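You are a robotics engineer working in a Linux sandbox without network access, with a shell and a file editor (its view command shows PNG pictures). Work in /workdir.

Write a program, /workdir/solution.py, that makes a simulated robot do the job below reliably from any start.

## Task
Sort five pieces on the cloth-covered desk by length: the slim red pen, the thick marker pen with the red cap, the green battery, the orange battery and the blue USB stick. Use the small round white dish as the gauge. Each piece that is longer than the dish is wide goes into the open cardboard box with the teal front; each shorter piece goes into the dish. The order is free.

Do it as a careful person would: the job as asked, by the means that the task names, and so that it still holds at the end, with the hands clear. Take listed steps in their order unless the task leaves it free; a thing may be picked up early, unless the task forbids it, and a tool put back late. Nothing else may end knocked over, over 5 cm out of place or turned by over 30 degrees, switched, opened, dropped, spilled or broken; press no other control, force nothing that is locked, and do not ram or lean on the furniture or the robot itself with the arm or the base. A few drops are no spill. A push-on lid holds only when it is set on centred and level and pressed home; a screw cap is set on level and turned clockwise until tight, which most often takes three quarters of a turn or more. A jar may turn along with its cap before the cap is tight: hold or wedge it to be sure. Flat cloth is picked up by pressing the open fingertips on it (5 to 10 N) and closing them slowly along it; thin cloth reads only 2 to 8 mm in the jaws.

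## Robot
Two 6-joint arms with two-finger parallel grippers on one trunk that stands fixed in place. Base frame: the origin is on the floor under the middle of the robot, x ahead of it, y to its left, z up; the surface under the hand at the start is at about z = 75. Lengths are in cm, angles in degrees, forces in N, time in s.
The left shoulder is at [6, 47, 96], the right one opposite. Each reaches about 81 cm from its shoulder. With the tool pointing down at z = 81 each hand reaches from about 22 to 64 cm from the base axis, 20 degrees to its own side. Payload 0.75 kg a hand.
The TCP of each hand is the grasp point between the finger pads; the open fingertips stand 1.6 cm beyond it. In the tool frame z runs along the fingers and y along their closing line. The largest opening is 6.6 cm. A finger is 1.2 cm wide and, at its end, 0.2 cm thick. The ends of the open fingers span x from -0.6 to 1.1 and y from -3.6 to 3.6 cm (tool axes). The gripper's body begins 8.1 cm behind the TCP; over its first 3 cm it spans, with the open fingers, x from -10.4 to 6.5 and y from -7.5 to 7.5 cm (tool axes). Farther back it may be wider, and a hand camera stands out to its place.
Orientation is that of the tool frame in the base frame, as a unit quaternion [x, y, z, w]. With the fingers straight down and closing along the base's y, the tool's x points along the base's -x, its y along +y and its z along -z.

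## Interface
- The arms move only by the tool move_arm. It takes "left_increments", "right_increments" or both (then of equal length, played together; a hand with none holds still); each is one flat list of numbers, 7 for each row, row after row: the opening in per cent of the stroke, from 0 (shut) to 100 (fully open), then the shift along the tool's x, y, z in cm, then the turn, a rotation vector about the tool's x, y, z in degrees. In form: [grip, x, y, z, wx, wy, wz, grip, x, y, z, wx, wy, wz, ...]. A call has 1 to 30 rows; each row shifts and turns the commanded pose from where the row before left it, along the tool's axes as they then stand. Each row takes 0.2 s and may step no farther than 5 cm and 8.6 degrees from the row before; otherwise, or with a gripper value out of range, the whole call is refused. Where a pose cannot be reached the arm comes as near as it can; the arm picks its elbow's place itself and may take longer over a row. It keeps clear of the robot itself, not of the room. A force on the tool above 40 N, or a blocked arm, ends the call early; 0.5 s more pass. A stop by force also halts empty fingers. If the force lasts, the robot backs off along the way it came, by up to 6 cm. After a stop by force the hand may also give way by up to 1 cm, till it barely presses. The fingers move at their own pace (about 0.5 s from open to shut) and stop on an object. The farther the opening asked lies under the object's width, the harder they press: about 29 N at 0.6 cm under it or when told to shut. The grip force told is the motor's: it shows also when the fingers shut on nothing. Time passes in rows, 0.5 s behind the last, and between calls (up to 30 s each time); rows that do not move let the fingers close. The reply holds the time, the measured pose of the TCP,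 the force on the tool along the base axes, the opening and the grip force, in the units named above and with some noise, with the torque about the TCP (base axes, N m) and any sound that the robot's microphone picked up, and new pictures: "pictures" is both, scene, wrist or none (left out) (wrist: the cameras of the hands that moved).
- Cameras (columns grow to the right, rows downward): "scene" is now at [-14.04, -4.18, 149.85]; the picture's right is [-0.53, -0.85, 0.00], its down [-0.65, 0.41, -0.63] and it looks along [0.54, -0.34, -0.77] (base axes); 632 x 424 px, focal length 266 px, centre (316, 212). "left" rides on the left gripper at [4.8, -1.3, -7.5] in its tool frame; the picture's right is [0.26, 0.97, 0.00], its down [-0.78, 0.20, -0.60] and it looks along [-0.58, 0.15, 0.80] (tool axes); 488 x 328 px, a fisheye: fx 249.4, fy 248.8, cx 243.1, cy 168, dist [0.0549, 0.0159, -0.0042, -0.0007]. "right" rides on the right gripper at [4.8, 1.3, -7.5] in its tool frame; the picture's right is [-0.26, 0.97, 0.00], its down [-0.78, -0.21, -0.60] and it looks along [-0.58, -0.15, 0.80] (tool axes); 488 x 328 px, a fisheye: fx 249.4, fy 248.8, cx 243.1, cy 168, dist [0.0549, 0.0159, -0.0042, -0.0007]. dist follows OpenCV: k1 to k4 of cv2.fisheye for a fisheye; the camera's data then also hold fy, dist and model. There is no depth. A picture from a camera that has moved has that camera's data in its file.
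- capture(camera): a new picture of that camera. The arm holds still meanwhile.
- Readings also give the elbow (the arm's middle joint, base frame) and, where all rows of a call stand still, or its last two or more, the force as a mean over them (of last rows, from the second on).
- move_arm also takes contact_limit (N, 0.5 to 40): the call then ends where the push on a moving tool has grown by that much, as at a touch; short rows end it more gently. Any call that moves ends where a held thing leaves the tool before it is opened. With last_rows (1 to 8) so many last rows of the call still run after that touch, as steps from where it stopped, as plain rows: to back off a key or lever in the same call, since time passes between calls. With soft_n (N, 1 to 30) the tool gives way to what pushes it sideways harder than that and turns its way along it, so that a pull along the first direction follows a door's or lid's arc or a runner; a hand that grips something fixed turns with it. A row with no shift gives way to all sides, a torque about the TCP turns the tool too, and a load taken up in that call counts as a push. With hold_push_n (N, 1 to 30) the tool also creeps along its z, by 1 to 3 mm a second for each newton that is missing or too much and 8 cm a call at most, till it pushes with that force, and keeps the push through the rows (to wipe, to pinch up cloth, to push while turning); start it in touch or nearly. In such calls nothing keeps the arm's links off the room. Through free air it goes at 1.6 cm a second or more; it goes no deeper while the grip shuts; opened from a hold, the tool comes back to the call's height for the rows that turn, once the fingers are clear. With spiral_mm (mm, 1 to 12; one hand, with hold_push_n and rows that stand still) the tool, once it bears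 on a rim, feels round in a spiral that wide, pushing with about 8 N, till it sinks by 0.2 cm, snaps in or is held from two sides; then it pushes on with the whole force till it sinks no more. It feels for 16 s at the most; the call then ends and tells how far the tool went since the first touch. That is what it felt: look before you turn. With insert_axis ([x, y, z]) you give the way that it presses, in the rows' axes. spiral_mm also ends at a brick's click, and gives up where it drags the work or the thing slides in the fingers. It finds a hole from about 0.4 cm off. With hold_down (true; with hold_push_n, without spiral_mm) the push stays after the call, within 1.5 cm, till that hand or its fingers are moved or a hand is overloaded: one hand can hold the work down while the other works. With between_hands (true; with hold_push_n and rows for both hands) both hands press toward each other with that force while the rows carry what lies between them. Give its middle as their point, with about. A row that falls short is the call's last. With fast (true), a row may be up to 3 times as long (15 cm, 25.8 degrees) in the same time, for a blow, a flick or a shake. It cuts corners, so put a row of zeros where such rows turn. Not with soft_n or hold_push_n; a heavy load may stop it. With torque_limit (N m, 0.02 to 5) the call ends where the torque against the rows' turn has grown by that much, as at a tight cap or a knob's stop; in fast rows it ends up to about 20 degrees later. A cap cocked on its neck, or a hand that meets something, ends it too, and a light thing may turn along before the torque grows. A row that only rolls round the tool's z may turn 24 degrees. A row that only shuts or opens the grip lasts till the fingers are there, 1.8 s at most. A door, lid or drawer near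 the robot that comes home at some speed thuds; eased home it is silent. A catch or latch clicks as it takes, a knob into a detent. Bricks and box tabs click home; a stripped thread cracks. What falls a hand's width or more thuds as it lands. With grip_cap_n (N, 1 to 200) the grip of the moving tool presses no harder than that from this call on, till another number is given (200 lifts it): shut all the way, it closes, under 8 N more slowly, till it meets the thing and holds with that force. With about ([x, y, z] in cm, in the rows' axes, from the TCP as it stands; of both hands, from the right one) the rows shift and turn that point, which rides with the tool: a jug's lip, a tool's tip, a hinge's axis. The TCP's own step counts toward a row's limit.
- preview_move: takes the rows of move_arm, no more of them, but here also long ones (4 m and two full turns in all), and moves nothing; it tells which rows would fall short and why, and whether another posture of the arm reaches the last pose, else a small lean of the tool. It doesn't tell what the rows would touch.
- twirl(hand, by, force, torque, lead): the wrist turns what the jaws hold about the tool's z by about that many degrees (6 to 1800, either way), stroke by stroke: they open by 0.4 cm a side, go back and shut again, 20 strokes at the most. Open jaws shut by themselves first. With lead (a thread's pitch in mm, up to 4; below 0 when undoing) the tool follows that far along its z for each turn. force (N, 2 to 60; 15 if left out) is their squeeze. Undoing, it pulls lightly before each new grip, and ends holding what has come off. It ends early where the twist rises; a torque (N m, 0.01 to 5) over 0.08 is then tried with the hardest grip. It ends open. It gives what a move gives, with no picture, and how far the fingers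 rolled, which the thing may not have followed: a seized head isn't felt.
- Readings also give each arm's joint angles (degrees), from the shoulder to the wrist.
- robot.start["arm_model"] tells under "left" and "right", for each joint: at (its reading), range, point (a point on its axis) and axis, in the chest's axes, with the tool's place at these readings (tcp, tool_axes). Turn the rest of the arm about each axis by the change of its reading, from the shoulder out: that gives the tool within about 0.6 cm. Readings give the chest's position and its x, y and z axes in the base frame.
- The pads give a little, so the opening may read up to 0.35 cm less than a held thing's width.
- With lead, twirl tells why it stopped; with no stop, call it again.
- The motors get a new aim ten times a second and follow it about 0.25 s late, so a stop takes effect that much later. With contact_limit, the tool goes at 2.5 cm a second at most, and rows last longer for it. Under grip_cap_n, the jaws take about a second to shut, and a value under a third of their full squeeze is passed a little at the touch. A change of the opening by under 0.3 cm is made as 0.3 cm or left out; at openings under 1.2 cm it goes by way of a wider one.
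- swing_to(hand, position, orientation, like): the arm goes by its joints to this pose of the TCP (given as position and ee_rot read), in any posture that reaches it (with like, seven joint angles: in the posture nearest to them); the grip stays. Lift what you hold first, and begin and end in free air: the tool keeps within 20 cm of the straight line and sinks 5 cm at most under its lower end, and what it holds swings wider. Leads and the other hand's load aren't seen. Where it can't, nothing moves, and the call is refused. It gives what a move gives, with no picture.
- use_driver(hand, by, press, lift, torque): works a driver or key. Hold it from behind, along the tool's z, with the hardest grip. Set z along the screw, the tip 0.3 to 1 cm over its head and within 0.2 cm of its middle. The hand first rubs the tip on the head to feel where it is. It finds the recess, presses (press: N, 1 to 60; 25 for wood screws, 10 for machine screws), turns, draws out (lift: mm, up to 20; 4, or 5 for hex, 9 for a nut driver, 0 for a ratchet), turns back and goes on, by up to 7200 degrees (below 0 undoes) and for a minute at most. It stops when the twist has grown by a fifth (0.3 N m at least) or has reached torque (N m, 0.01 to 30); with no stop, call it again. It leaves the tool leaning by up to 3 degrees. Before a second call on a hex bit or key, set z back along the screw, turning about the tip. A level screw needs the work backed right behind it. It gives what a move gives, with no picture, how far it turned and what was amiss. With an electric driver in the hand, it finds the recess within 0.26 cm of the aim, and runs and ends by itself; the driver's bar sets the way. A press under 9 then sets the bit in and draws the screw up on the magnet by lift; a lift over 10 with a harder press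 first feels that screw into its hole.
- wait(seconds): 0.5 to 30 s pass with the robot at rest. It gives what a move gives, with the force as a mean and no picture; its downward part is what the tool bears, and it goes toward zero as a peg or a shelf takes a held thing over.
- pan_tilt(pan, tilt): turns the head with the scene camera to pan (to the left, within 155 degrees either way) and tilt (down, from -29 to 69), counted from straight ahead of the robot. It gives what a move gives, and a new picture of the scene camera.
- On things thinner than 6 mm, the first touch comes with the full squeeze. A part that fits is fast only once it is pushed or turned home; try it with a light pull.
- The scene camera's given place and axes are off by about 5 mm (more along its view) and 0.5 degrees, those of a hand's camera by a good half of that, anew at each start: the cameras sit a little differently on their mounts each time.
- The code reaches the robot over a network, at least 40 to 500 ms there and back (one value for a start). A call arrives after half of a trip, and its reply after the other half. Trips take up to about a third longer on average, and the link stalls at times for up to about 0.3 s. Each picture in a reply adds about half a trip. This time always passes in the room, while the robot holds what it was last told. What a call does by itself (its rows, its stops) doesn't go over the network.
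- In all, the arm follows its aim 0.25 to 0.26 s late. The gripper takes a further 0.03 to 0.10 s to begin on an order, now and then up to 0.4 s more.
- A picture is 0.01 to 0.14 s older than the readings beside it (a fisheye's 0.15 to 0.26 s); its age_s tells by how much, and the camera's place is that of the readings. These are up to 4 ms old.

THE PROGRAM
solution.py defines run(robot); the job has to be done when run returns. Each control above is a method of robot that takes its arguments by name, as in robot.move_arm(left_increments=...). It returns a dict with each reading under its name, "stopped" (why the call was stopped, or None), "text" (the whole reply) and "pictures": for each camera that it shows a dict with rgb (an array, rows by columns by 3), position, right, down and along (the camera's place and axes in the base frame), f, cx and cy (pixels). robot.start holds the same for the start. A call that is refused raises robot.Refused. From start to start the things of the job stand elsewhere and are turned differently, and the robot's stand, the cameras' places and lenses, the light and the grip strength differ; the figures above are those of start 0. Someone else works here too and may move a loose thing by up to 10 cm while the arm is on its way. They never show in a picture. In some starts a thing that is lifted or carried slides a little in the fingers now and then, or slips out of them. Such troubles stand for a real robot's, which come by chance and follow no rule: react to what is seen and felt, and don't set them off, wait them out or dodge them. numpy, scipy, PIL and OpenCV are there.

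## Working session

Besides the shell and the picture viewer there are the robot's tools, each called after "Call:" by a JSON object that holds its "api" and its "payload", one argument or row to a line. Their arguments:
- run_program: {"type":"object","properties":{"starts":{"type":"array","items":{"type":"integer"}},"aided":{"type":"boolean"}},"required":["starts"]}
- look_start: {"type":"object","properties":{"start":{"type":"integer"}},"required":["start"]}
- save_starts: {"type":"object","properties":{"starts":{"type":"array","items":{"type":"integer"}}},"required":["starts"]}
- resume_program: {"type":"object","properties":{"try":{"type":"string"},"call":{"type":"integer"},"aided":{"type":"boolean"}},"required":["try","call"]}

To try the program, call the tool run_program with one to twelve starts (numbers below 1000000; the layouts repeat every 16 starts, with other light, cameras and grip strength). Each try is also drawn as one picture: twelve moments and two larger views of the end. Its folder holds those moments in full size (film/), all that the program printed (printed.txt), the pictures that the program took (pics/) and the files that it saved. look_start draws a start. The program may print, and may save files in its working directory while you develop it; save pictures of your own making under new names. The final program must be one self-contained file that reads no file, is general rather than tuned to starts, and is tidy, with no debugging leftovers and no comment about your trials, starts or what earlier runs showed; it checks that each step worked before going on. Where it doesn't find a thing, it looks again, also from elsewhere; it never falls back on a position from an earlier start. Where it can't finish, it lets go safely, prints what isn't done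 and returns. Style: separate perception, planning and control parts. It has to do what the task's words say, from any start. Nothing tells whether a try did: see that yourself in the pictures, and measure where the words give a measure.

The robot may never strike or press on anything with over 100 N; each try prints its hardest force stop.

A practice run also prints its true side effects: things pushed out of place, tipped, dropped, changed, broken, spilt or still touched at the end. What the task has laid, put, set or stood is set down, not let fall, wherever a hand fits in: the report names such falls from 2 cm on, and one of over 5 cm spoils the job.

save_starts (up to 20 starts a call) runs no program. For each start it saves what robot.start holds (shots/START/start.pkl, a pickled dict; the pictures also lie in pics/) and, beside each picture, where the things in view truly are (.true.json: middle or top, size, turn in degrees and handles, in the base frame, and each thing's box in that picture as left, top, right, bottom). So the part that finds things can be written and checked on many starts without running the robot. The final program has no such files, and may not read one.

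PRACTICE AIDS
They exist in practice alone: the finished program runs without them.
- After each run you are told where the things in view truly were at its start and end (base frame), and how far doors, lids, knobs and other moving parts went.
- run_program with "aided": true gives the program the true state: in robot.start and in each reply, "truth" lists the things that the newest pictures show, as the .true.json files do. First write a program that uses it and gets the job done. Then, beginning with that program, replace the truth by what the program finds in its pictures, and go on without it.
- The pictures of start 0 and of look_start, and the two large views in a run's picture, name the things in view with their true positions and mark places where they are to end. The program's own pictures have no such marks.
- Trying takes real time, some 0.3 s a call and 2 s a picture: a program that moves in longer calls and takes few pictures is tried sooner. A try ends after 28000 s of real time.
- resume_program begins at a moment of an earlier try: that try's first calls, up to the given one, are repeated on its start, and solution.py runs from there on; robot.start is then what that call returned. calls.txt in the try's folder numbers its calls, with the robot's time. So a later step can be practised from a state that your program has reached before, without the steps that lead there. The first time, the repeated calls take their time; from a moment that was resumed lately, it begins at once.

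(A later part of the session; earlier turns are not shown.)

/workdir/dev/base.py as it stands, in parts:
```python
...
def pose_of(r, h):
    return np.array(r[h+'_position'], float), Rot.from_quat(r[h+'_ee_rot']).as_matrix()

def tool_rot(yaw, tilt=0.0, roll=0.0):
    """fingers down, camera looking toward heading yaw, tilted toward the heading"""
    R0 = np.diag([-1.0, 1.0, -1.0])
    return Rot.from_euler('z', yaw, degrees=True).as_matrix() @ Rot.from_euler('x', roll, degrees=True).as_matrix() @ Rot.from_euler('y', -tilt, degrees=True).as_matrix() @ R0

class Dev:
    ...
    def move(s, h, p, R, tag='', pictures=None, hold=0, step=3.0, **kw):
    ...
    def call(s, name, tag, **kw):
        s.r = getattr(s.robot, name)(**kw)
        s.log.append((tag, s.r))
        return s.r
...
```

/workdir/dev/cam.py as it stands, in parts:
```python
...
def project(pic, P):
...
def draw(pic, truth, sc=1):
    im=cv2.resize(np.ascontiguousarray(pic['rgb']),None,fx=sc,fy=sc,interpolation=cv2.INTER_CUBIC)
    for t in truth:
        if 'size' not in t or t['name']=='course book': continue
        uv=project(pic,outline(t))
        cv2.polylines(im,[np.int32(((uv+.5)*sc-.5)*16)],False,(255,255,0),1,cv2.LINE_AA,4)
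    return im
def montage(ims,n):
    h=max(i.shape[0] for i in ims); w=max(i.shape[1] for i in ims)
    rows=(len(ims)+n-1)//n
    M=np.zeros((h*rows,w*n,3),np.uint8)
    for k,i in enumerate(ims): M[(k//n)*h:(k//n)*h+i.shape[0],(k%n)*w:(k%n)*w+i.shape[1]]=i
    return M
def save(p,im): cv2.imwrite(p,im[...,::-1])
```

Call:
{"api": "run_program", "payload": {
  "starts": [15],
  "aided": true
}}

```text
start 15: the program ran to its end; ended at 35 s after 17 calls; force stops 0; side effects: none; picture: runs/003_start15/film.png
truly, at the start (base frame, cm): pen middle [26.6, 7.5, 75.8], turned -73.0 degrees; software box middle [35.7, -16.1, 86.8], turned -90.0 degrees; marker pen middle [20.5, -12.0, 75.9], turned -90.0 degrees; rechargeable battery middle [40.0, 14.0, 76.0], turned -90.0 degrees; trinket dish middle [50.0, 5.0, 76.2], turned -90.0 degrees; rechargeable battery middle [35.5, 0.1, 76.0], turned -96.0 degrees; usb stick middle [32.0, 12.5, 75.8], turned 0.0 degrees; software box lid middle [41.5, -16.2, 94.2], turned to 170.0 degrees (shut 0.0, open 170.0); handbook cover middle [36.1, -17.0, 79.9], turned to -0.0 degrees (shut 0.0, open 175.0); handbook middle [36.0, -17.0, 78.7], turned -91.0 degrees; mouse mat middle [31.3, 8.2, 75.1], turned -90.0 degrees; course book middle [36.0, -17.1, 76.2], turned -91.0 degrees; keypad enter key middle [34.5, 29.7, 75.9], slid to -0.0 (shut 0.0, open 0.2); keypad plus key middle [37.3, 29.8, 76.2], slid to -0.0 (shut 0.0, open 0.2); keypad dot key middle [33.4, 31.5, 75.9], slid to -0.0 (shut 0.0, open 0.2); keypad three key middle [35.3, 31.6, 76.0], slid to -0.0 (shut 0.0, open 0.2)
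truly, at the end (base frame, cm): pen middle [26.6, 7.5, 75.8], turned -73.0 degrees; software box middle [35.7, -16.1, 86.8], turned -90.0 degrees; marker pen middle [20.5, -12.0, 75.9], turned -90.0 degrees; rechargeable battery middle [40.0, 14.0, 76.0], turned -90.0 degrees; trinket dish middle [50.0, 5.0, 76.2], turned -90.0 degrees; rechargeable battery middle [35.5, 0.1, 76.0], turned -96.0 degrees; usb stick middle [32.0, 12.5, 75.8], turned 0.0 degrees; software box lid middle [41.5, -16.2, 94.2], turned to 170.0 degrees (shut 0.0, open 170.0); handbook cover middle [36.1, -17.0, 79.9], turned to -0.0 degrees (shut 0.0, open 175.0); handbook middle [36.0, -17.0, 78.7], turned -91.0 degrees; course book middle [36.0, -17.1, 76.2], turned -91.0 degrees; mouse mat middle [31.3, 8.2, 75.1], turned -90.0 degrees; keypad enter key middle [34.5, 29.7, 75.9], slid to -0.0 (shut 0.0, open 0.2); keypad plus key middle [37.3, 29.8, 76.2], slid to -0.0 (shut 0.0, open 0.2); keypad minus key middle [39.2, 29.9, 76.4], slid to -0.0 (shut 0.0, open 0.2); keypad dot key middle [33.4, 31.5, 75.9], slid to -0.0 (shut 0.0, open 0.2)
truly, parts that move: software box lid turns from 0 (shut) to 170 (open) degrees: 170 at the start, 170 to 170 on the way, 170 at the end; handbook cover turns from 0 (shut) to 175 (open) degrees: -0 at the start, -0 to -0 on the way, -0 at the end; keypad enter key slides from 0 (shut) to 2 (open) mm: -0 at the start, -0 to -0 on the way, -0 at the end; keypad plus key slides from 0 (shut) to 2 (open) mm: -0 at the start, -0 to -0 on the way, -0 at the end; keypad dot key slides from 0 (shut) to 2 (open) mm: -0 at the start, -0 to -0 on the way, -0 at the end; keypad three key slides from 0 (shut) to 2 (open) mm: -0 at the start, -0 to -0 on the way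, -0 at the end; keypad zero key slides from 0 (shut) to 2 (open) mm: -0 at the start, -0 to -0 on the way, -0 at the end; keypad six key slides from 0 (shut) to 2 (open) mm: -0 at the start, -0 to -0 on the way, -0 at the end
p1 t 5.0 cmd [ 22.  20. 105.] err [ 0.16 -0.15 -0.2 ] [0.6 0.3 0.4] F [7.1, -13.6, 7.1] w 6.59 q [59.3, -7.7, 0.0, 101.0, -0.1, 87.4, -30.4] None
p2 t 7.3 cmd [22. 10. 92.] err [-0.01  0.23  0.2 ] [0.3 0.  0.3] F [-5.0, 14.3, -1.0] w 6.59 q [66.6, 13.0, 0.0, 99.9, -0.2, 67.3, -23.1] None
p3 t 9.3 cmd [26.  8. 88.] err [ 0.06 -0.2  -0.08] [ 0.2  0.1 -0.1] F [6.1, -9.1, 1.3] w 6.59 q [56.9, 13.2, 0.0, 113.2, 23.9, 34.9, -50.7] None
p3b t 11.2 cmd [ 26.   8. 105.] err [-0.01  0.19  0.04] [-0.5 -0.2  0.2] F [-8.1, 16.8, -9.1] w 6.59 q [62.8, 15.0, 0.0, 72.0, 0.0, 92.6, -27.1] None
r0 t 13.1 cmd [ 28. -17. 104.] err [ 0.07  0.31 -0.56] [-0.6  0.5  0. ] F [10.0, 16.6, 5.4] w 6.59 q [53.9, 3.6, 0.0, 90.5, 0.0, 86.7, 53.8] None
p4 t 15.7 cmd [ 28.   4. 105.] err [ 0.15 -0.21 -0.83] [ 1.1  0.5 -0.3] F [10.2, -14.0, 4.0] w 6.59 q [51.6, 2.3, 0.0, 104.0, 45.4, 41.9, -64.7] None
r1 t 19.5 cmd [ 28. -17. 104.] err [ 0.09  0.1  -0.6 ] [-0.6  0.5 -0.2] F [5.5, 7.9, -0.9] w 6.59 q [53.7, 3.4, 0.0, 90.8, 0.0, 86.6, -36.1] None
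r2 t 22.0 cmd [ 28. -17. 104.] err [ 0.06  0.07 -0.56] [-0.7  0.6 -0.2] F [3.3, 4.6, -2.4] w 0.0 q [53.7, 3.4, 0.0, 90.8, 0.0, 86.7, -36.1] None
r3 t 26.5 cmd [ 28. -17. 104.] err [ 0.06  0.12 -0.53] [-0.6  0.6  0.3] F [2.6, 5.8, -1.7] w 0.0 q [53.7, 3.3, 0.0, 90.8, 0.2, 86.7, 53.4] None
g20 t 28.8 cmd [ 28. -17. 104.] err [ 0.07  0.11 -0.5 ] [-0.5  0.6  0.1] F [3.0, 5.5, -1.4] w 1.29 q [53.7, 3.3, 0.0, 90.8, 0.2, 86.7, 53.5] None
g35 t 30.5 cmd [ 28. -17. 104.] err [ 0.04  0.1  -0.43] [-0.5  0.6  0.1] F [0.3, 0.6, -4.2] w 2.29 q [53.7, 3.2, 0.0, 90.8, 0.2, 86.7, 53.5] None
g50 t 32.4 cmd [ 28. -17. 104.] err [ 0.05  0.09 -0.41] [-0.5  0.5  0.1] F [3.8, 6.9, 1.8] w 3.29 q [53.7, 3.2, 0.0, 90.8, 0.2, 86.7, 53.5] None
g70 t 34.4 cmd [ 28. -17. 104.] err [ 0.05  0.09 -0.39] [-0.5  0.5  0.1] F [2.7, 3.2, -0.1] w 4.59 q [53.7, 3.2, 0.0, 90.8, 0.2, 86.7, 53.5] None
```

```bash
cd /workdir && python3 -c "
import sys; sys.path.insert(0,'dev')
from cam import *
import pickle
L=dict(pickle.load(open('runs/003_start15/log.pkl','rb')))
T=L['start']['truth']
ims=[]
for tag in ('p1','p2','p3'):
    p=L[tag]['pictures']['left']
    im=draw(p,T)
    for z,c in ((80,(255,0,0)),(83.3,(0,255,0)),(86,(0,128,255))):
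        x=-13.6+0.474*(148.9-z)
        uv=project(p,np.linspace([x,-50,z],[x,30,z],60))
        cv2.polylines(im,[np.int32(uv*16)],False,c,1,cv2.LINE_AA,4)
    ims.append(im)
for tag in ('p4','side1','side2','side3'): ims.append(L[tag]['pictures']['left']['rgb'])
for tag in ('r3','g20'): ims.append(L[tag]['pictures']['right']['rgb'])
M=montage(ims,3)
M=(255*(M/255.)**0.6).astype(np.uint8)
save('v/a.png',M)
"
```

```text
(no output)
```

View /workdir/v/a.png

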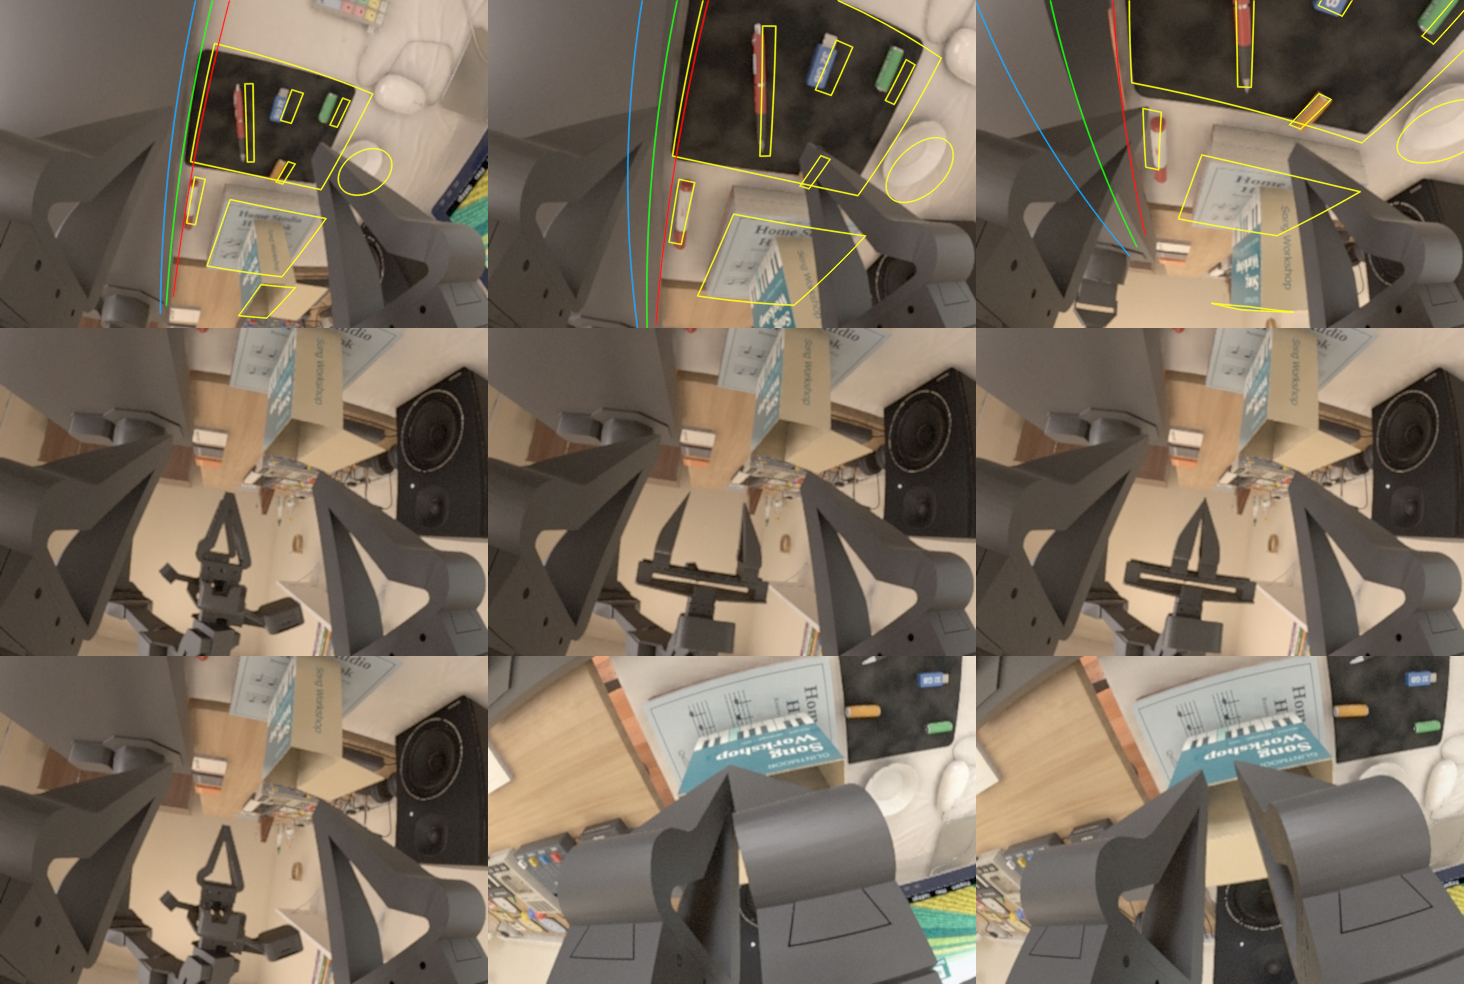

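```bash
cd /workdir && python3 -c "
import sys; sys.path.insert(0,'dev')
from cam import *
import pickle
L=dict(pickle.load(open('runs/003_start15/log.pkl','rb')))
ims=[]
for tag in ('r1','g70','g35','g20'):
    im=L[tag]['pictures']['right']['rgb']
    im=(255*(im/255.)**0.55).astype(np.uint8)
    im=cv2.resize(im[60:],None,fx=2,fy=2,interpolation=cv2.INTER_CUBIC)
    for u in range(0,488,20):
        for v in range(60,328,20):
            cv2.circle(im,(2*u,2*(v-60)),1,(255,255,0) if (u%100 or v%100) else (255,0,0),-1)
    for u in range(0,488,100): cv2.putText(im,str(u),(2*u,12),0,0.4,(255,0,0))
    for v in range(100,328,100): cv2.putText(im,str(v),(0,2*(v-60)),0,0.4,(255,0,0))
    ims.append(im)
save('v/a.png',montage(ims,2))
ims=[]
for tag in ('side1','side2','side3'):
    im=L[tag]['pictures']['left']['rgb']
    im=(255*(im/255.)**0.55).astype(np.uint8)
    ims.append(cv2.resize(im[150:328,130:320],None,fx=3,fy=3,interpolation=cv2.INTER_CUBIC))
save('v/b.png',montage(ims,3))
"
```

```text
(no output)
```

View /workdir/v/a.png

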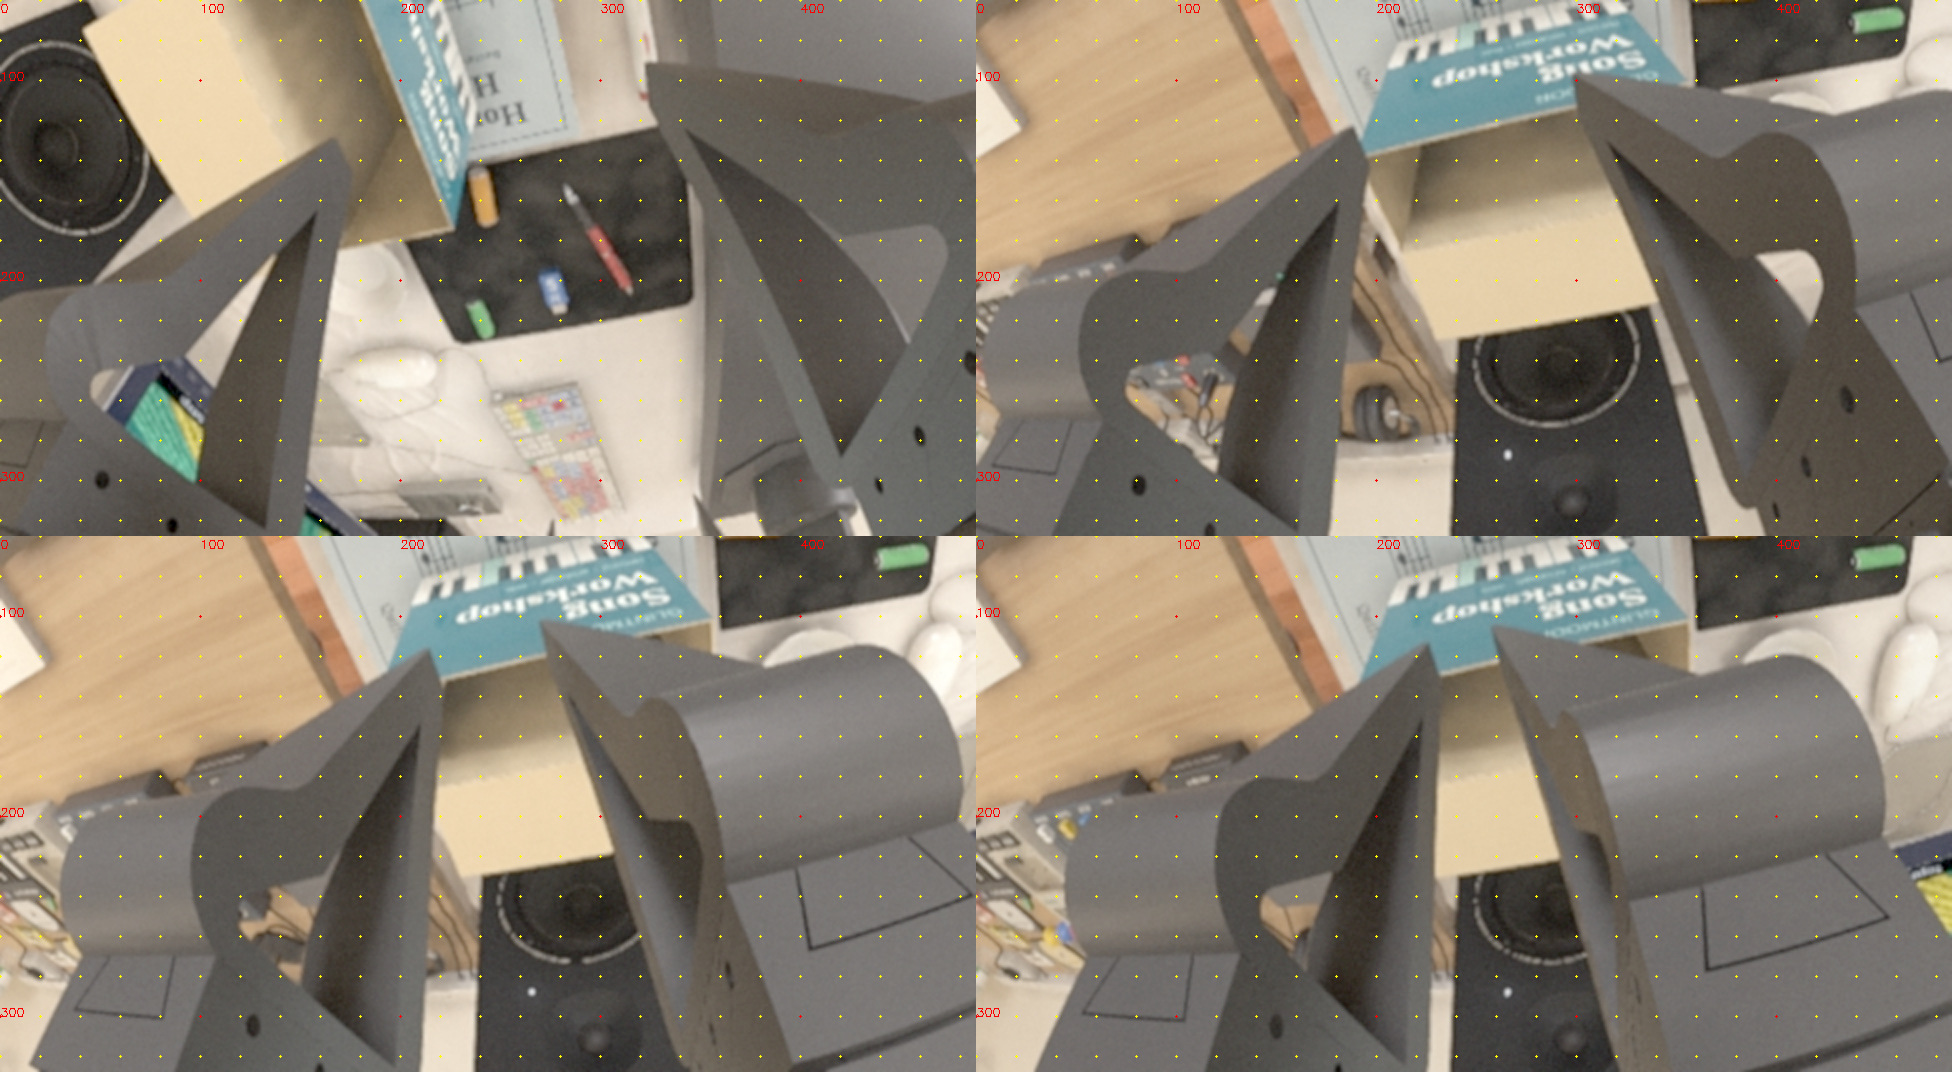

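View /workdir/v/b.png

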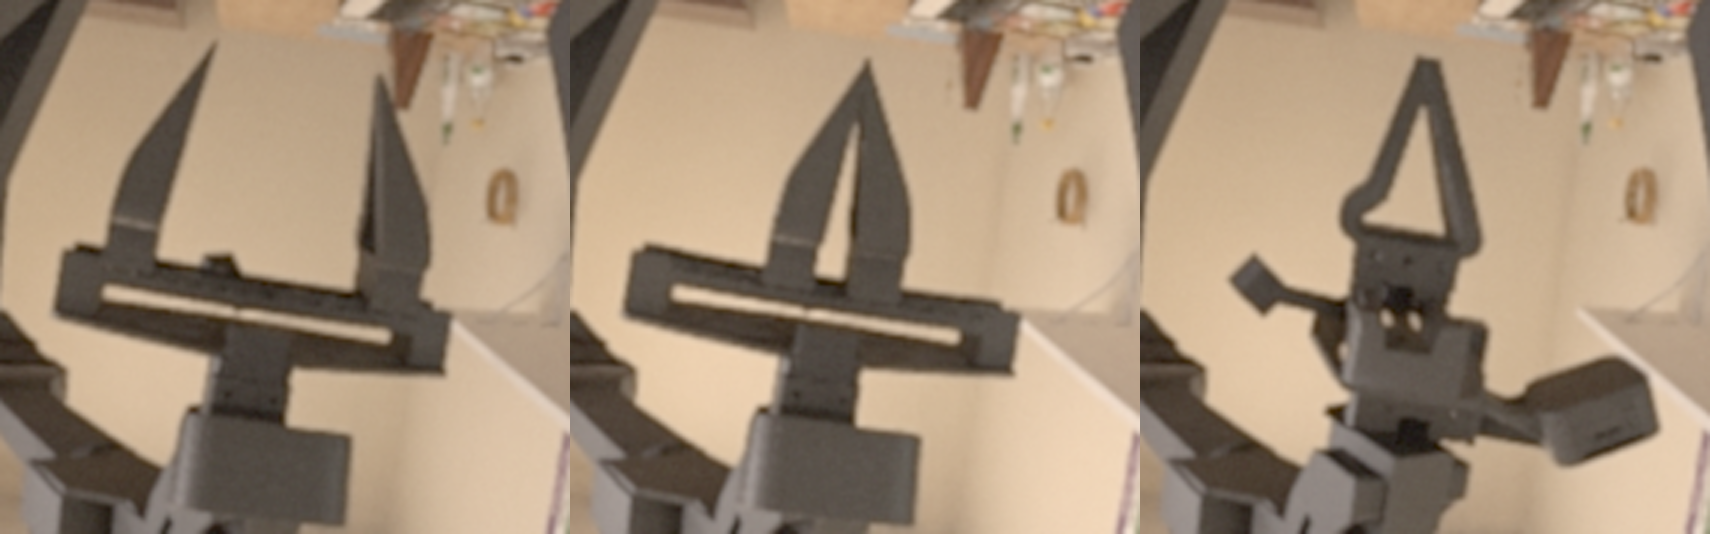

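```bash
cd /workdir && cat >> dev/base.py <<'EOF'

SH = {'left': np.array([6., 47, 96]), 'right': np.array([6., -47, 96])}
def rx(a): c, s = np.cos(a), np.sin(a); return np.array([[1,0,0],[0,c,-s],[0,s,c]])
def ry(a): c, s = np.cos(a), np.sin(a); return np.array([[c,0,s],[0,1,0],[-s,0,c]])
def rz(a): c, s = np.cos(a), np.sin(a); return np.array([[c,-s,0],[s,c,0],[0,0,1]])
LU, LF, LT, OFF = 30.59, 30.0, 19.97, np.radians(11.27)
def fk(h, q):
    q = np.radians(q); sg = 1 if h == 'right' else -1
    A = rz(sg*q[0]); e = SH[h] + A @ ry(q[1]+OFF) @ [0, 0, LU]
    F = A @ ry(q[1]+q[2]); w = e + F[:, 2]*LF
    R = F @ rz(sg*q[3]) @ ry(q[4]) @ rz(sg*q[5])
    return w + R[:, 2]*LT, R
def ik(h, p, R):
    sg = 1 if h == 'right' else -1
    w = p - R[:, 2]*LT - SH[h]
    psi = np.arctan2(w[1], w[0]); d = np.linalg.norm(w)
    if d > LU+LF: return None
    pol = np.arctan2(np.hypot(w[0], w[1]), w[2])
    u = pol - np.arccos((LU*LU+d*d-LF*LF)/(2*LU*d)); f = pol + np.arccos((LF*LF+d*d-LU*LU)/(2*LF*d))
    M = (rz(psi) @ ry(f)).T @ R
    return np.degrees([sg*psi, u-OFF, f-u+OFF, sg*np.arctan2(M[1,2], M[0,2]), np.arccos(M[2,2]), sg*np.arctan2(M[2,1], -M[2,0])])
def swing(d, h, p, R, tag='', **kw):
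    p = np.array(p, float)
    p0, R0 = d.cmd[h]; q0, q1 = ik(h, p0, R0), ik(h, p, R)
    n = max(1, int(max(np.abs(q1-q0).max()/5, np.linalg.norm(p-p0)/3))+1)
    rows = []
    for i in range(1, n+1):
        Ri = fk(h, q0+(q1-q0)*i/n)[1]; pi = p0+(p-p0)*i/n
        rows += d.rows(h, pi, Ri, 4, 8); d.cmd[h] = (pi, Ri)
    while rows:
        part, rows = rows[:30], rows[30:]
        d.r = d.robot.move_arm(**{h+'_increments': [float(v) for r in part for v in r]})
        if d.r['stopped']: print('STOP', d.r['stopped']); break
    return d.move(h, p, R, tag, **kw)
def settle(d, h, p, R, tag='', n=2, **kw):
    p = np.array(p, float)
    for i in range(n):
        pm, Rm = pose_of(d.r, h)
        d.move(h, d.cmd[h][0]+0.8*(p-pm), R, tag+'~', hold=1, **(kw if i == n-1 else {}))
def thing(T, name): return [t for t in T if t['name'] == name][0]
def show(d, name):
    for t in d.r.get('truth', []):
        if t['name'] == name: print('   ', t)
EOF
cat dev/base.py > solution.py && cat >> solution.py <<'EOF'

def run(robot):
    d = Dev(robot); T = robot.start['truth']; h = 'right'
    print(fk(h, np.delete(robot.start['right_joint angles'], 2)), robot.start['right_position'])
    d.call('pan_tilt', 'head', pan=-10, tilt=50)
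    swing(d, 'left', [25, 30, 108], tool_rot(-30), 'park')
    m = thing(T, 'marker pen'); b = thing(T, 'software box')
    hd = m['yaw']; a = np.array([np.cos(np.radians(hd)), np.sin(np.radians(hd)), 0])
    g = np.array(m['centre']) - 4.5*a
    R = tool_rot(hd, 0)
    swing(d, h, g+[0, 0, 28], R, 'high', pictures='wrist')
    d.move(h, g+[0, 0, 14], R, 'mid', pictures='wrist', hold=2)
    d.grip[h] = 65
    d.move(h, g+[0, 0, 5], R, 'low', pictures='wrist', hold=2)
    for z in (3, 2, 1.5, 1.2, 0.9, 0.6, 0.3, 0, -0.3):
        d.move(h, g+[0, 0, z], R, 'z%.1f' % z, hold=2)
    d.call('capture', 'down', camera='right')
    d.grip[h] = 0
    d.move(h, g+[0, 0, 0.0], R, 'shut', hold=5, pictures='both')
    d.move(h, g+[0, 0, 8], R, 'lift', hold=2, pictures='both'); show(d, 'marker pen')
    d.move(h, [24, -24, 108], R, 'lift2', hold=2, pictures='both'); show(d, 'marker pen')
    B = np.array(b['centre']); B[2] = 93.7
    R2 = tool_rot(-90, -70)
    swing(d, h, B+[-10, -4, 16], R2, 'turned', pictures='both', hold=2); show(d, 'marker pen')
    d.move(h, B+[0, 3, 15], R2, 'over', pictures='both', hold=2); show(d, 'marker pen')
    settle(d, h, B+[0, 3, 15], R2, 'over', pictures='both'); show(d, 'marker pen')
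    d.move(h, d.cmd[h][0]+[0, 0, -7], R2, 'in', pictures='both', hold=2); show(d, 'marker pen')
    d.grip[h] = 50
    d.move(h, d.cmd[h][0], R2, 'open', pictures='both', hold=5); show(d, 'marker pen'); print(d.r['text'][-300:])
    d.move(h, d.cmd[h][0]+[0, -5, 7], R2, 'out', pictures='both', hold=2); show(d, 'marker pen')
    swing(d, h, B+[-4, 0, 14], tool_rot(0), 'look', pictures='both', hold=2); show(d, 'marker pen')
    d.save()
EOF
```

```text
(no output)
```

Call:
{"api": "run_program", "payload": {
  "starts": [12],
  "aided": true
}}

```text
start 12: the program ran to its end; ended at 64 s after 31 calls; force stops 0; side effects: none; picture: runs/004_start12/film.png
truly, at the start (base frame, cm): pen middle [30.5, 0.2, 75.8], turned 14.0 degrees; software box middle [40.7, -21.1, 86.8], turned -90.0 degrees; marker pen middle [26.2, -18.1, 75.9], turned 71.0 degrees; rechargeable battery middle [45.0, 9.0, 76.0], turned -90.0 degrees; trinket dish middle [55.0, 0.0, 76.2], turned -90.0 degrees; rechargeable battery middle [42.2, -2.1, 76.0], turned -163.0 degrees; usb stick middle [37.0, 7.5, 75.8], turned 0.0 degrees; software box lid middle [46.5, -21.2, 94.2], turned to 170.0 degrees (shut 0.0, open 170.0); handbook cover middle [41.1, -22.0, 79.9], turned to -0.0 degrees (shut 0.0, open 175.0); handbook middle [41.0, -22.0, 78.7], turned -91.0 degrees; mouse mat middle [36.3, 3.2, 75.1], turned -90.0 degrees; course book middle [41.0, -22.1, 76.2], turned -91.0 degrees; keypad enter key middle [39.5, 24.7, 75.9], slid to -0.0 (shut 0.0, open 0.2); keypad dot key middle [38.4, 26.5, 75.9], slid to -0.0 (shut 0.0, open 0.2); keypad plus key middle [42.3, 24.8, 76.2], slid to -0.0 (shut 0.0, open 0.2); keypad three key middle [40.3, 26.6,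 76.0], slid to -0.0 (shut 0.0, open 0.2)
truly, at the end (base frame, cm): pen middle [30.5, 0.2, 75.8], turned 14.0 degrees; software box middle [40.7, -21.1, 86.8], turned -91.0 degrees; marker pen middle [39.8, -17.7, 86.9], turned -94.0 degrees; rechargeable battery middle [45.0, 9.0, 76.0], turned -90.0 degrees; trinket dish middle [55.0, 0.0, 76.2], turned -90.0 degrees; rechargeable battery middle [42.2, -2.1, 76.0], turned -163.0 degrees; usb stick middle [37.0, 7.5, 75.8], turned 0.0 degrees; software box lid middle [46.5, -21.1, 94.2], turned to 170.0 degrees (shut 0.0, open 170.0); handbook cover middle [41.1, -22.0, 79.9], turned to -0.0 degrees (shut 0.0, open 175.0); handbook middle [41.0, -22.0, 78.7], turned -91.0 degrees; course book middle [41.0, -22.1, 76.2], turned -91.0 degrees; keypad zero key middle [38.3, 29.3, 75.9], slid to -0.0 (shut 0.0, open 0.2); right key middle [38.1, 32.9, 75.9], slid to -0.0 (shut 0.0, open 0.2); down key middle [38.0, 34.8, 75.9], slid to -0.0 (shut 0.0, open 0.2); keypad dot key middle [38.4, 26.5, 75.9], slid to -0.0 (shut 0.0, open 0.2); left key middle [37.9, 36.7, 75.9], slid to -0.0 (shut 0.0, open 0.2)
truly, parts that move: software box lid turns from 0 (shut) to 170 (open) degrees: 170 at the start, 170 to 170 on the way, 170 at the end; handbook cover turns from 0 (shut) to 175 (open) degrees: -0 at the start, -0 to -0 on the way, -0 at the end; keypad enter key slides from 0 (shut) to 2 (open) mm: -0 at the start, -0 to -0 on the way, -0 at the end; keypad dot key slides from 0 (shut) to 2 (open) mm: -0 at the start, -0 to -0 on the way, -0 at the end; keypad plus key slides from 0 (shut) to 2 (open) mm: -0 at the start, -0 to -0 on the way, -0 at the end; keypad three key slides from 0 (shut) to 2 (open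) mm: -0 at the start, -0 to -0 on the way, -0 at the end; keypad zero key slides from 0 (shut) to 2 (open) mm: -0 at the start, -0 to -0 on the way, -0 at the end; right key slides from 0 (shut) to 2 (open) mm: -0 at the start, -0 to -0 on the way, -0 at the end
 t 46.1 cmd [ 30.7 -25.1 109.7] err [ 0.18 -0.09  0.15] [0.4 0.5 0.7] F [12.6, 1.4, 1.2] w 1.56 q [6.8, -16.8, 0.0, 126.1, 73.1, 78.4, 74.0] None
    {'name': 'marker pen', 'centre': [29.8, -25.7, 104.8], 'size': [13.5, 2.0, 1.8], 'yaw': -97.0, 'tilt': 67, 'foot_top_z': [98.2, 111.5]}
over t 48.6 cmd [ 40.7 -18.1 108.7] err [-0.31 -0.47  0.31] [ 0.  -0.   0.2] F [-14.1, -5.6, -3.4] w 1.56 q [15.6, 2.9, 0.0, 106.3, 75.1, 69.7, 76.2] None
    {'name': 'marker pen', 'centre': [39.3, -18.9, 104.0], 'size': [13.5, 2.0, 1.8], 'yaw': -95.0, 'tilt': 67, 'foot_top_z': [97.4, 110.6]}
over~ t 50.0 cmd [ 40.95 -17.72 108.45] err [-0.3  -0.49  0.26] [-0.   0.3  0.3] F [-14.2, -6.0, -3.4] w 1.56 q [16.1, 3.7, 0.0, 105.8, 75.3, 69.2, 76.2] None
over~ t 51.2 cmd [ 40.99 -17.64 108.44] err [-0.26 -0.47  0.33] [0.  0.1 0.3] F [-14.2, -6.2, -2.9] w 1.56 q [16.2, 3.9, 0.0, 105.5, 75.3, 69.1, 76.2] None
    {'name': 'marker pen', 'centre': [39.7, -18.4, 103.7], 'size': [13.5, 2.0, 1.8], 'yaw': -95.0, 'tilt': 67, 'foot_top_z': [97.1, 110.4]}
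in t 53.3 cmd [ 40.99 -17.64 101.44] err [ 0.07 -0.07  0.98] [ 0.3 -0.5  0.2] F [2.8, 0.2, 5.9] w 1.56 q [16.6, 9.6, 0.0, 111.4, 80.6, 66.2, 63.2] None
    {'name': 'marker pen', 'centre': [39.8, -18.0, 97.5], 'size': [13.5, 2.0, 1.8], 'yaw': -93.0, 'tilt': 68, 'foot_top_z': [90.8, 104.1]}
open t 55.8 cmd [ 40.99 -17.64 101.44] err [ 0.05 -0.07  0.84] [ 0.3 -0.4  0.2] F [-1.1, -1.0, 3.9] w 3.27 q [16.6, 9.8, 0.0, 111.4, 80.6, 66.2, 63.2] None
    {'name': 'marker pen', 'centre': [39.8, -17.7, 86.9], 'size': [13.5, 2.0, 1.8], 'yaw': -94.0, 'tilt': 68, 'foot_top_z': [80.2, 93.5]}
joint angles: [16.6, 9.8, 0.0, 111.4, 80.6, 66.2, 63.2]
right_elbow: [16.48, -43.89, 124.59]
right joints allow a turn about the tool's z of: [110.0, -230.0]
chest position: [-0.01, 0.01, 96.01]
chest axes: [[1.0, 0.0, 0.0], [0.0, 1.0, 0.0], [0.0, 0.0, 1.0]]
head pan, tilt: [-10.1, 50.0]
heard: thud
out t 57.9 cmd [ 40.99 -22.64 108.44] err [ 0.03  0.05 -0.92] [0.2 1.8 0.2] F [-0.9, 1.7, -8.4] w 3.27 q [9.0, 3.9, 0.0, 108.2, 74.2, 75.5, 73.3] None
    {'name': 'marker pen', 'centre': [39.8, -17.7, 86.9], 'size': [13.5, 2.0, 1.8], 'yaw': -94.0, 'tilt': 68, 'foot_top_z': [80.2, 93.5]}
look t 63.6 cmd [ 36.7 -21.1 107.7] err [ 0.24  0.05 -0.21] [-0.2  0.8 -0.2] F [12.9, 10.3, 8.0] w 3.27 q [39.8, 9.4, 0.0, 75.1, 0.4, 96.3, 39.9] None
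    {'name': 'marker pen', 'centre': [39.8, -17.7, 86.9], 'size': [13.5, 2.0, 1.8], 'yaw': -94.0, 'tilt': 68, 'foot_top_z': [80.2, 93.5]}
```

```bash
cd /workdir && cut -c1-190 runs/004_start12/printed.txt | head -26; python3 -c "
import sys; sys.path.insert(0,'dev')
from cam import *
import pickle
L=dict(pickle.load(open('runs/004_start12/log.pkl','rb')))
T=L['start']['truth']
ims=[]
for tag in ('mid','low','down','shut','lift2','turned','over','in','look'):
    p=L[tag]['pictures']['right']
    ims.append(draw(p,[t for t in T if tag in ('mid','low','down','turned','over','look')]))
save('v/a.png',montage(ims,3))
"
```

```text
(array([ 25.76859915, -13.23870821, 112.24646845]), array([[-0.99996837, -0.00222367, -0.00763647],
       [-0.00214967,  0.99995079, -0.00968454],
       [ 0.00765763, -0.00966782, -0.99992394]])) [25.76, -13.26, 112.23]
park t 5.4 cmd [ 25.  30. 108.] err [-0.02 -0.14 -0.15] [-0.2  0.3  0.3] F [8.6, -9.4, 8.1] w 6.6 q [41.9, -19.4, 0.0, 106.5, 0.3, 93.2, 12.1] None
high t 10.4 cmd [ 24.73 -22.35 103.9 ] err [ 0.23  0.11 -0.33] [-0.4  0.3 -0.1] F [9.0, 12.3, 6.0] w 6.6 q [52.6, -8.3, 0.0, 104.1, 0.0, 84.8, -18.3] None
mid t 12.7 cmd [ 24.73 -22.35  89.9 ] err [0.15 0.23 0.51] [ 1.  -0.6 -0.1] F [2.4, 2.7, 7.4] w 6.6 q [52.8, -1.2, 0.0, 122.9, 0.1, 57.3, -18.2] None
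low t 14.7 cmd [ 24.73 -22.35  80.9 ] err [0.31 0.26 0.67] [ 0.9 -0.5 -0.2] F [1.9, 3.5, 7.0] w 4.3 q [52.5, 10.8, 0.0, 128.6, 0.2, 39.5, -18.5] None
z3.0 t 16.2 cmd [ 24.73 -22.35  78.9 ] err [0.36 0.27 0.55] [ 0.9 -0.5 -0.2] F [2.6, 3.4, 5.6] w 4.3 q [52.4, 14.4, 0.0, 129.2, 0.2, 35.5, -18.5] None
z2.0 t 17.6 cmd [ 24.73 -22.35  77.9 ] err [0.35 0.25 0.67] [ 0.7 -0.4 -0.2] F [-0.4, 0.1, 6.2] w 4.3 q [52.4, 16.0, 0.0, 129.2, 0.2, 34.0, -18.6] None
z1.5 t 19.0 cmd [ 24.73 -22.35  77.4 ] err [0.37 0.29 0.64] [ 0.7 -0.5 -0.2] F [2.6, 1.6, 6.7] w 4.3 q [52.5, 17.0, 0.0, 129.3, 0.2, 32.9, -18.6] None
z1.2 t 20.4 cmd [ 24.73 -22.35  77.1 ] err [0.34 0.28 0.64] [ 0.7 -0.4 -0.2] F [1.2, 0.0, 6.3] w 4.3 q [52.5, 17.5, 0.0, 129.3, 0.2, 32.4, -18.6] None
z0.9 t 21.8 cmd [ 24.73 -22.35  76.8 ] err [0.35 0.27 0.66] [ 0.7 -0.4 -0.1] F [1.9, 0.2, 7.2] w 4.3 q [52.5, 18.0, 0.0, 129.3, 0.2, 31.9, -18.6] None
z0.6 t 23.2 cmd [ 24.73 -22.35  76.5 ] err [0.28 0.28 0.64] [ 0.7 -0.4 -0.1] F [-0.6, -1.4, 5.8] w 4.3 q [52.6, 18.6, 0.0, 129.4, 0.2, 31.4, -18.6] None
z0.3 t 24.6 cmd [ 24.73 -22.35  76.2 ] err [0.27 0.35 0.62] [ 0.7 -0.4 -0.1] F [1.8, -0.1, 11.0] w 4.3 q [52.7, 19.1, 0.0, 129.4, 0.2, 30.7, -18.5] None
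z0.0 t 26.0 cmd [ 24.73 -22.35  75.9 ] err [0.27 0.35 0.91] [ 0.7 -0.5  0. ] F [1.8, -0.6, 18.2] w 4.3 q [52.7, 19.1, 0.0, 129.4, 0.2, 30.7, -18.5] None
z-0.3 t 27.4 cmd [ 24.73 -22.35  75.6 ] err [0.28 0.35 1.21] [ 0.7 -0.5  0. ] F [1.2, -2.2, 25.9] w 4.3 q [52.7, 19.1, 0.0, 129.4, 0.2, 30.6, -18.5] None
shut t 29.8 cmd [ 24.73 -22.35  75.9 ] err [-0.25  0.61  0.87] [ 0.6 -0.1  0.2] F [-11.9, -5.1, 14.4] w 1.56 q [53.6, 19.2, 0.0, 129.5, 0.6, 30.8, -18.1] None
lift t 31.9 cmd [ 24.73 -22.35  83.9 ] err [-0.17 -0.26 -0.48] [-1.2  0.9  0. ] F [-1.7, -1.2, -11.1] w 1.56 q [52.7, 8.3, 0.0, 127.4, -0.1, 45.9, -18.2] None
    {'name': 'marker pen', 'centre': [26.3, -18.9, 82.5], 'size': [13.5, 2.0, 1.8], 'yaw': 70.0, 'tilt': 16, 'foot_top_z': [81.1, 83.8]}
lift2 t 35.2 cmd [ 24. -24. 108.] err [ 0.06 -0.01 -0.52] [-1.   0.7  0. ] F [-0.5, -0.2, -9.7] w 1.56 q [51.9, -11.8, 0.0, 100.1, -0.1, 93.0, -19.2] None
    {'name': 'marker pen', 'centre': [26.1, -20.4, 106.5], 'size': [13.5, 2.0, 1.8], 'yaw': 68.0, 'tilt': 15, 'foot_top_z': [105.2, 107.9]}
turned t 46.1 cmd [ 30.7 -25.1 109.7] err [ 0.18 -0.09  0.15] [0.4 0.5 0.7] F [12.6, 1.4, 1.2] w 1.56 q [6.8, -16.8, 0.0, 126.1, 73.1, 78.4, 74.0] None
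    {'name': 'marker pen', 'centre': [29.8, -25.7, 104.8], 'size': [13.5, 2.0, 1.8], 'yaw': -97.0, 'tilt': 67, 'foot_top_z': [98.2, 111.5]}
over t 48.6 cmd [ 40.7 -18.1 108.7] err [-0.31 -0.47  0.31] [ 0.  -0.   0.2] F [-14.1, -5.6, -3.4] w 1.56 q [15.6, 2.9, 0.0, 106.3, 75.1, 69.7, 76.2] None
    {'name': 'marker pen', 'centre': [39.3, -18.9, 104.0], 'size': [13.5, 2.0, 1.8], 'yaw': -95.0, 'tilt': 67, 'foot_top_z': [97.4, 110.6]}
over~ t 50.0 cmd [ 40.95 -17.72 108.45] err [-0.3  -0.49  0.26] [-0.   0.3  0.3] F [-14.2, -6.0, -3.4] w 1.56 q [16.1, 3.7, 0.0, 105.8, 75.3, 69.2, 76.2] None
```

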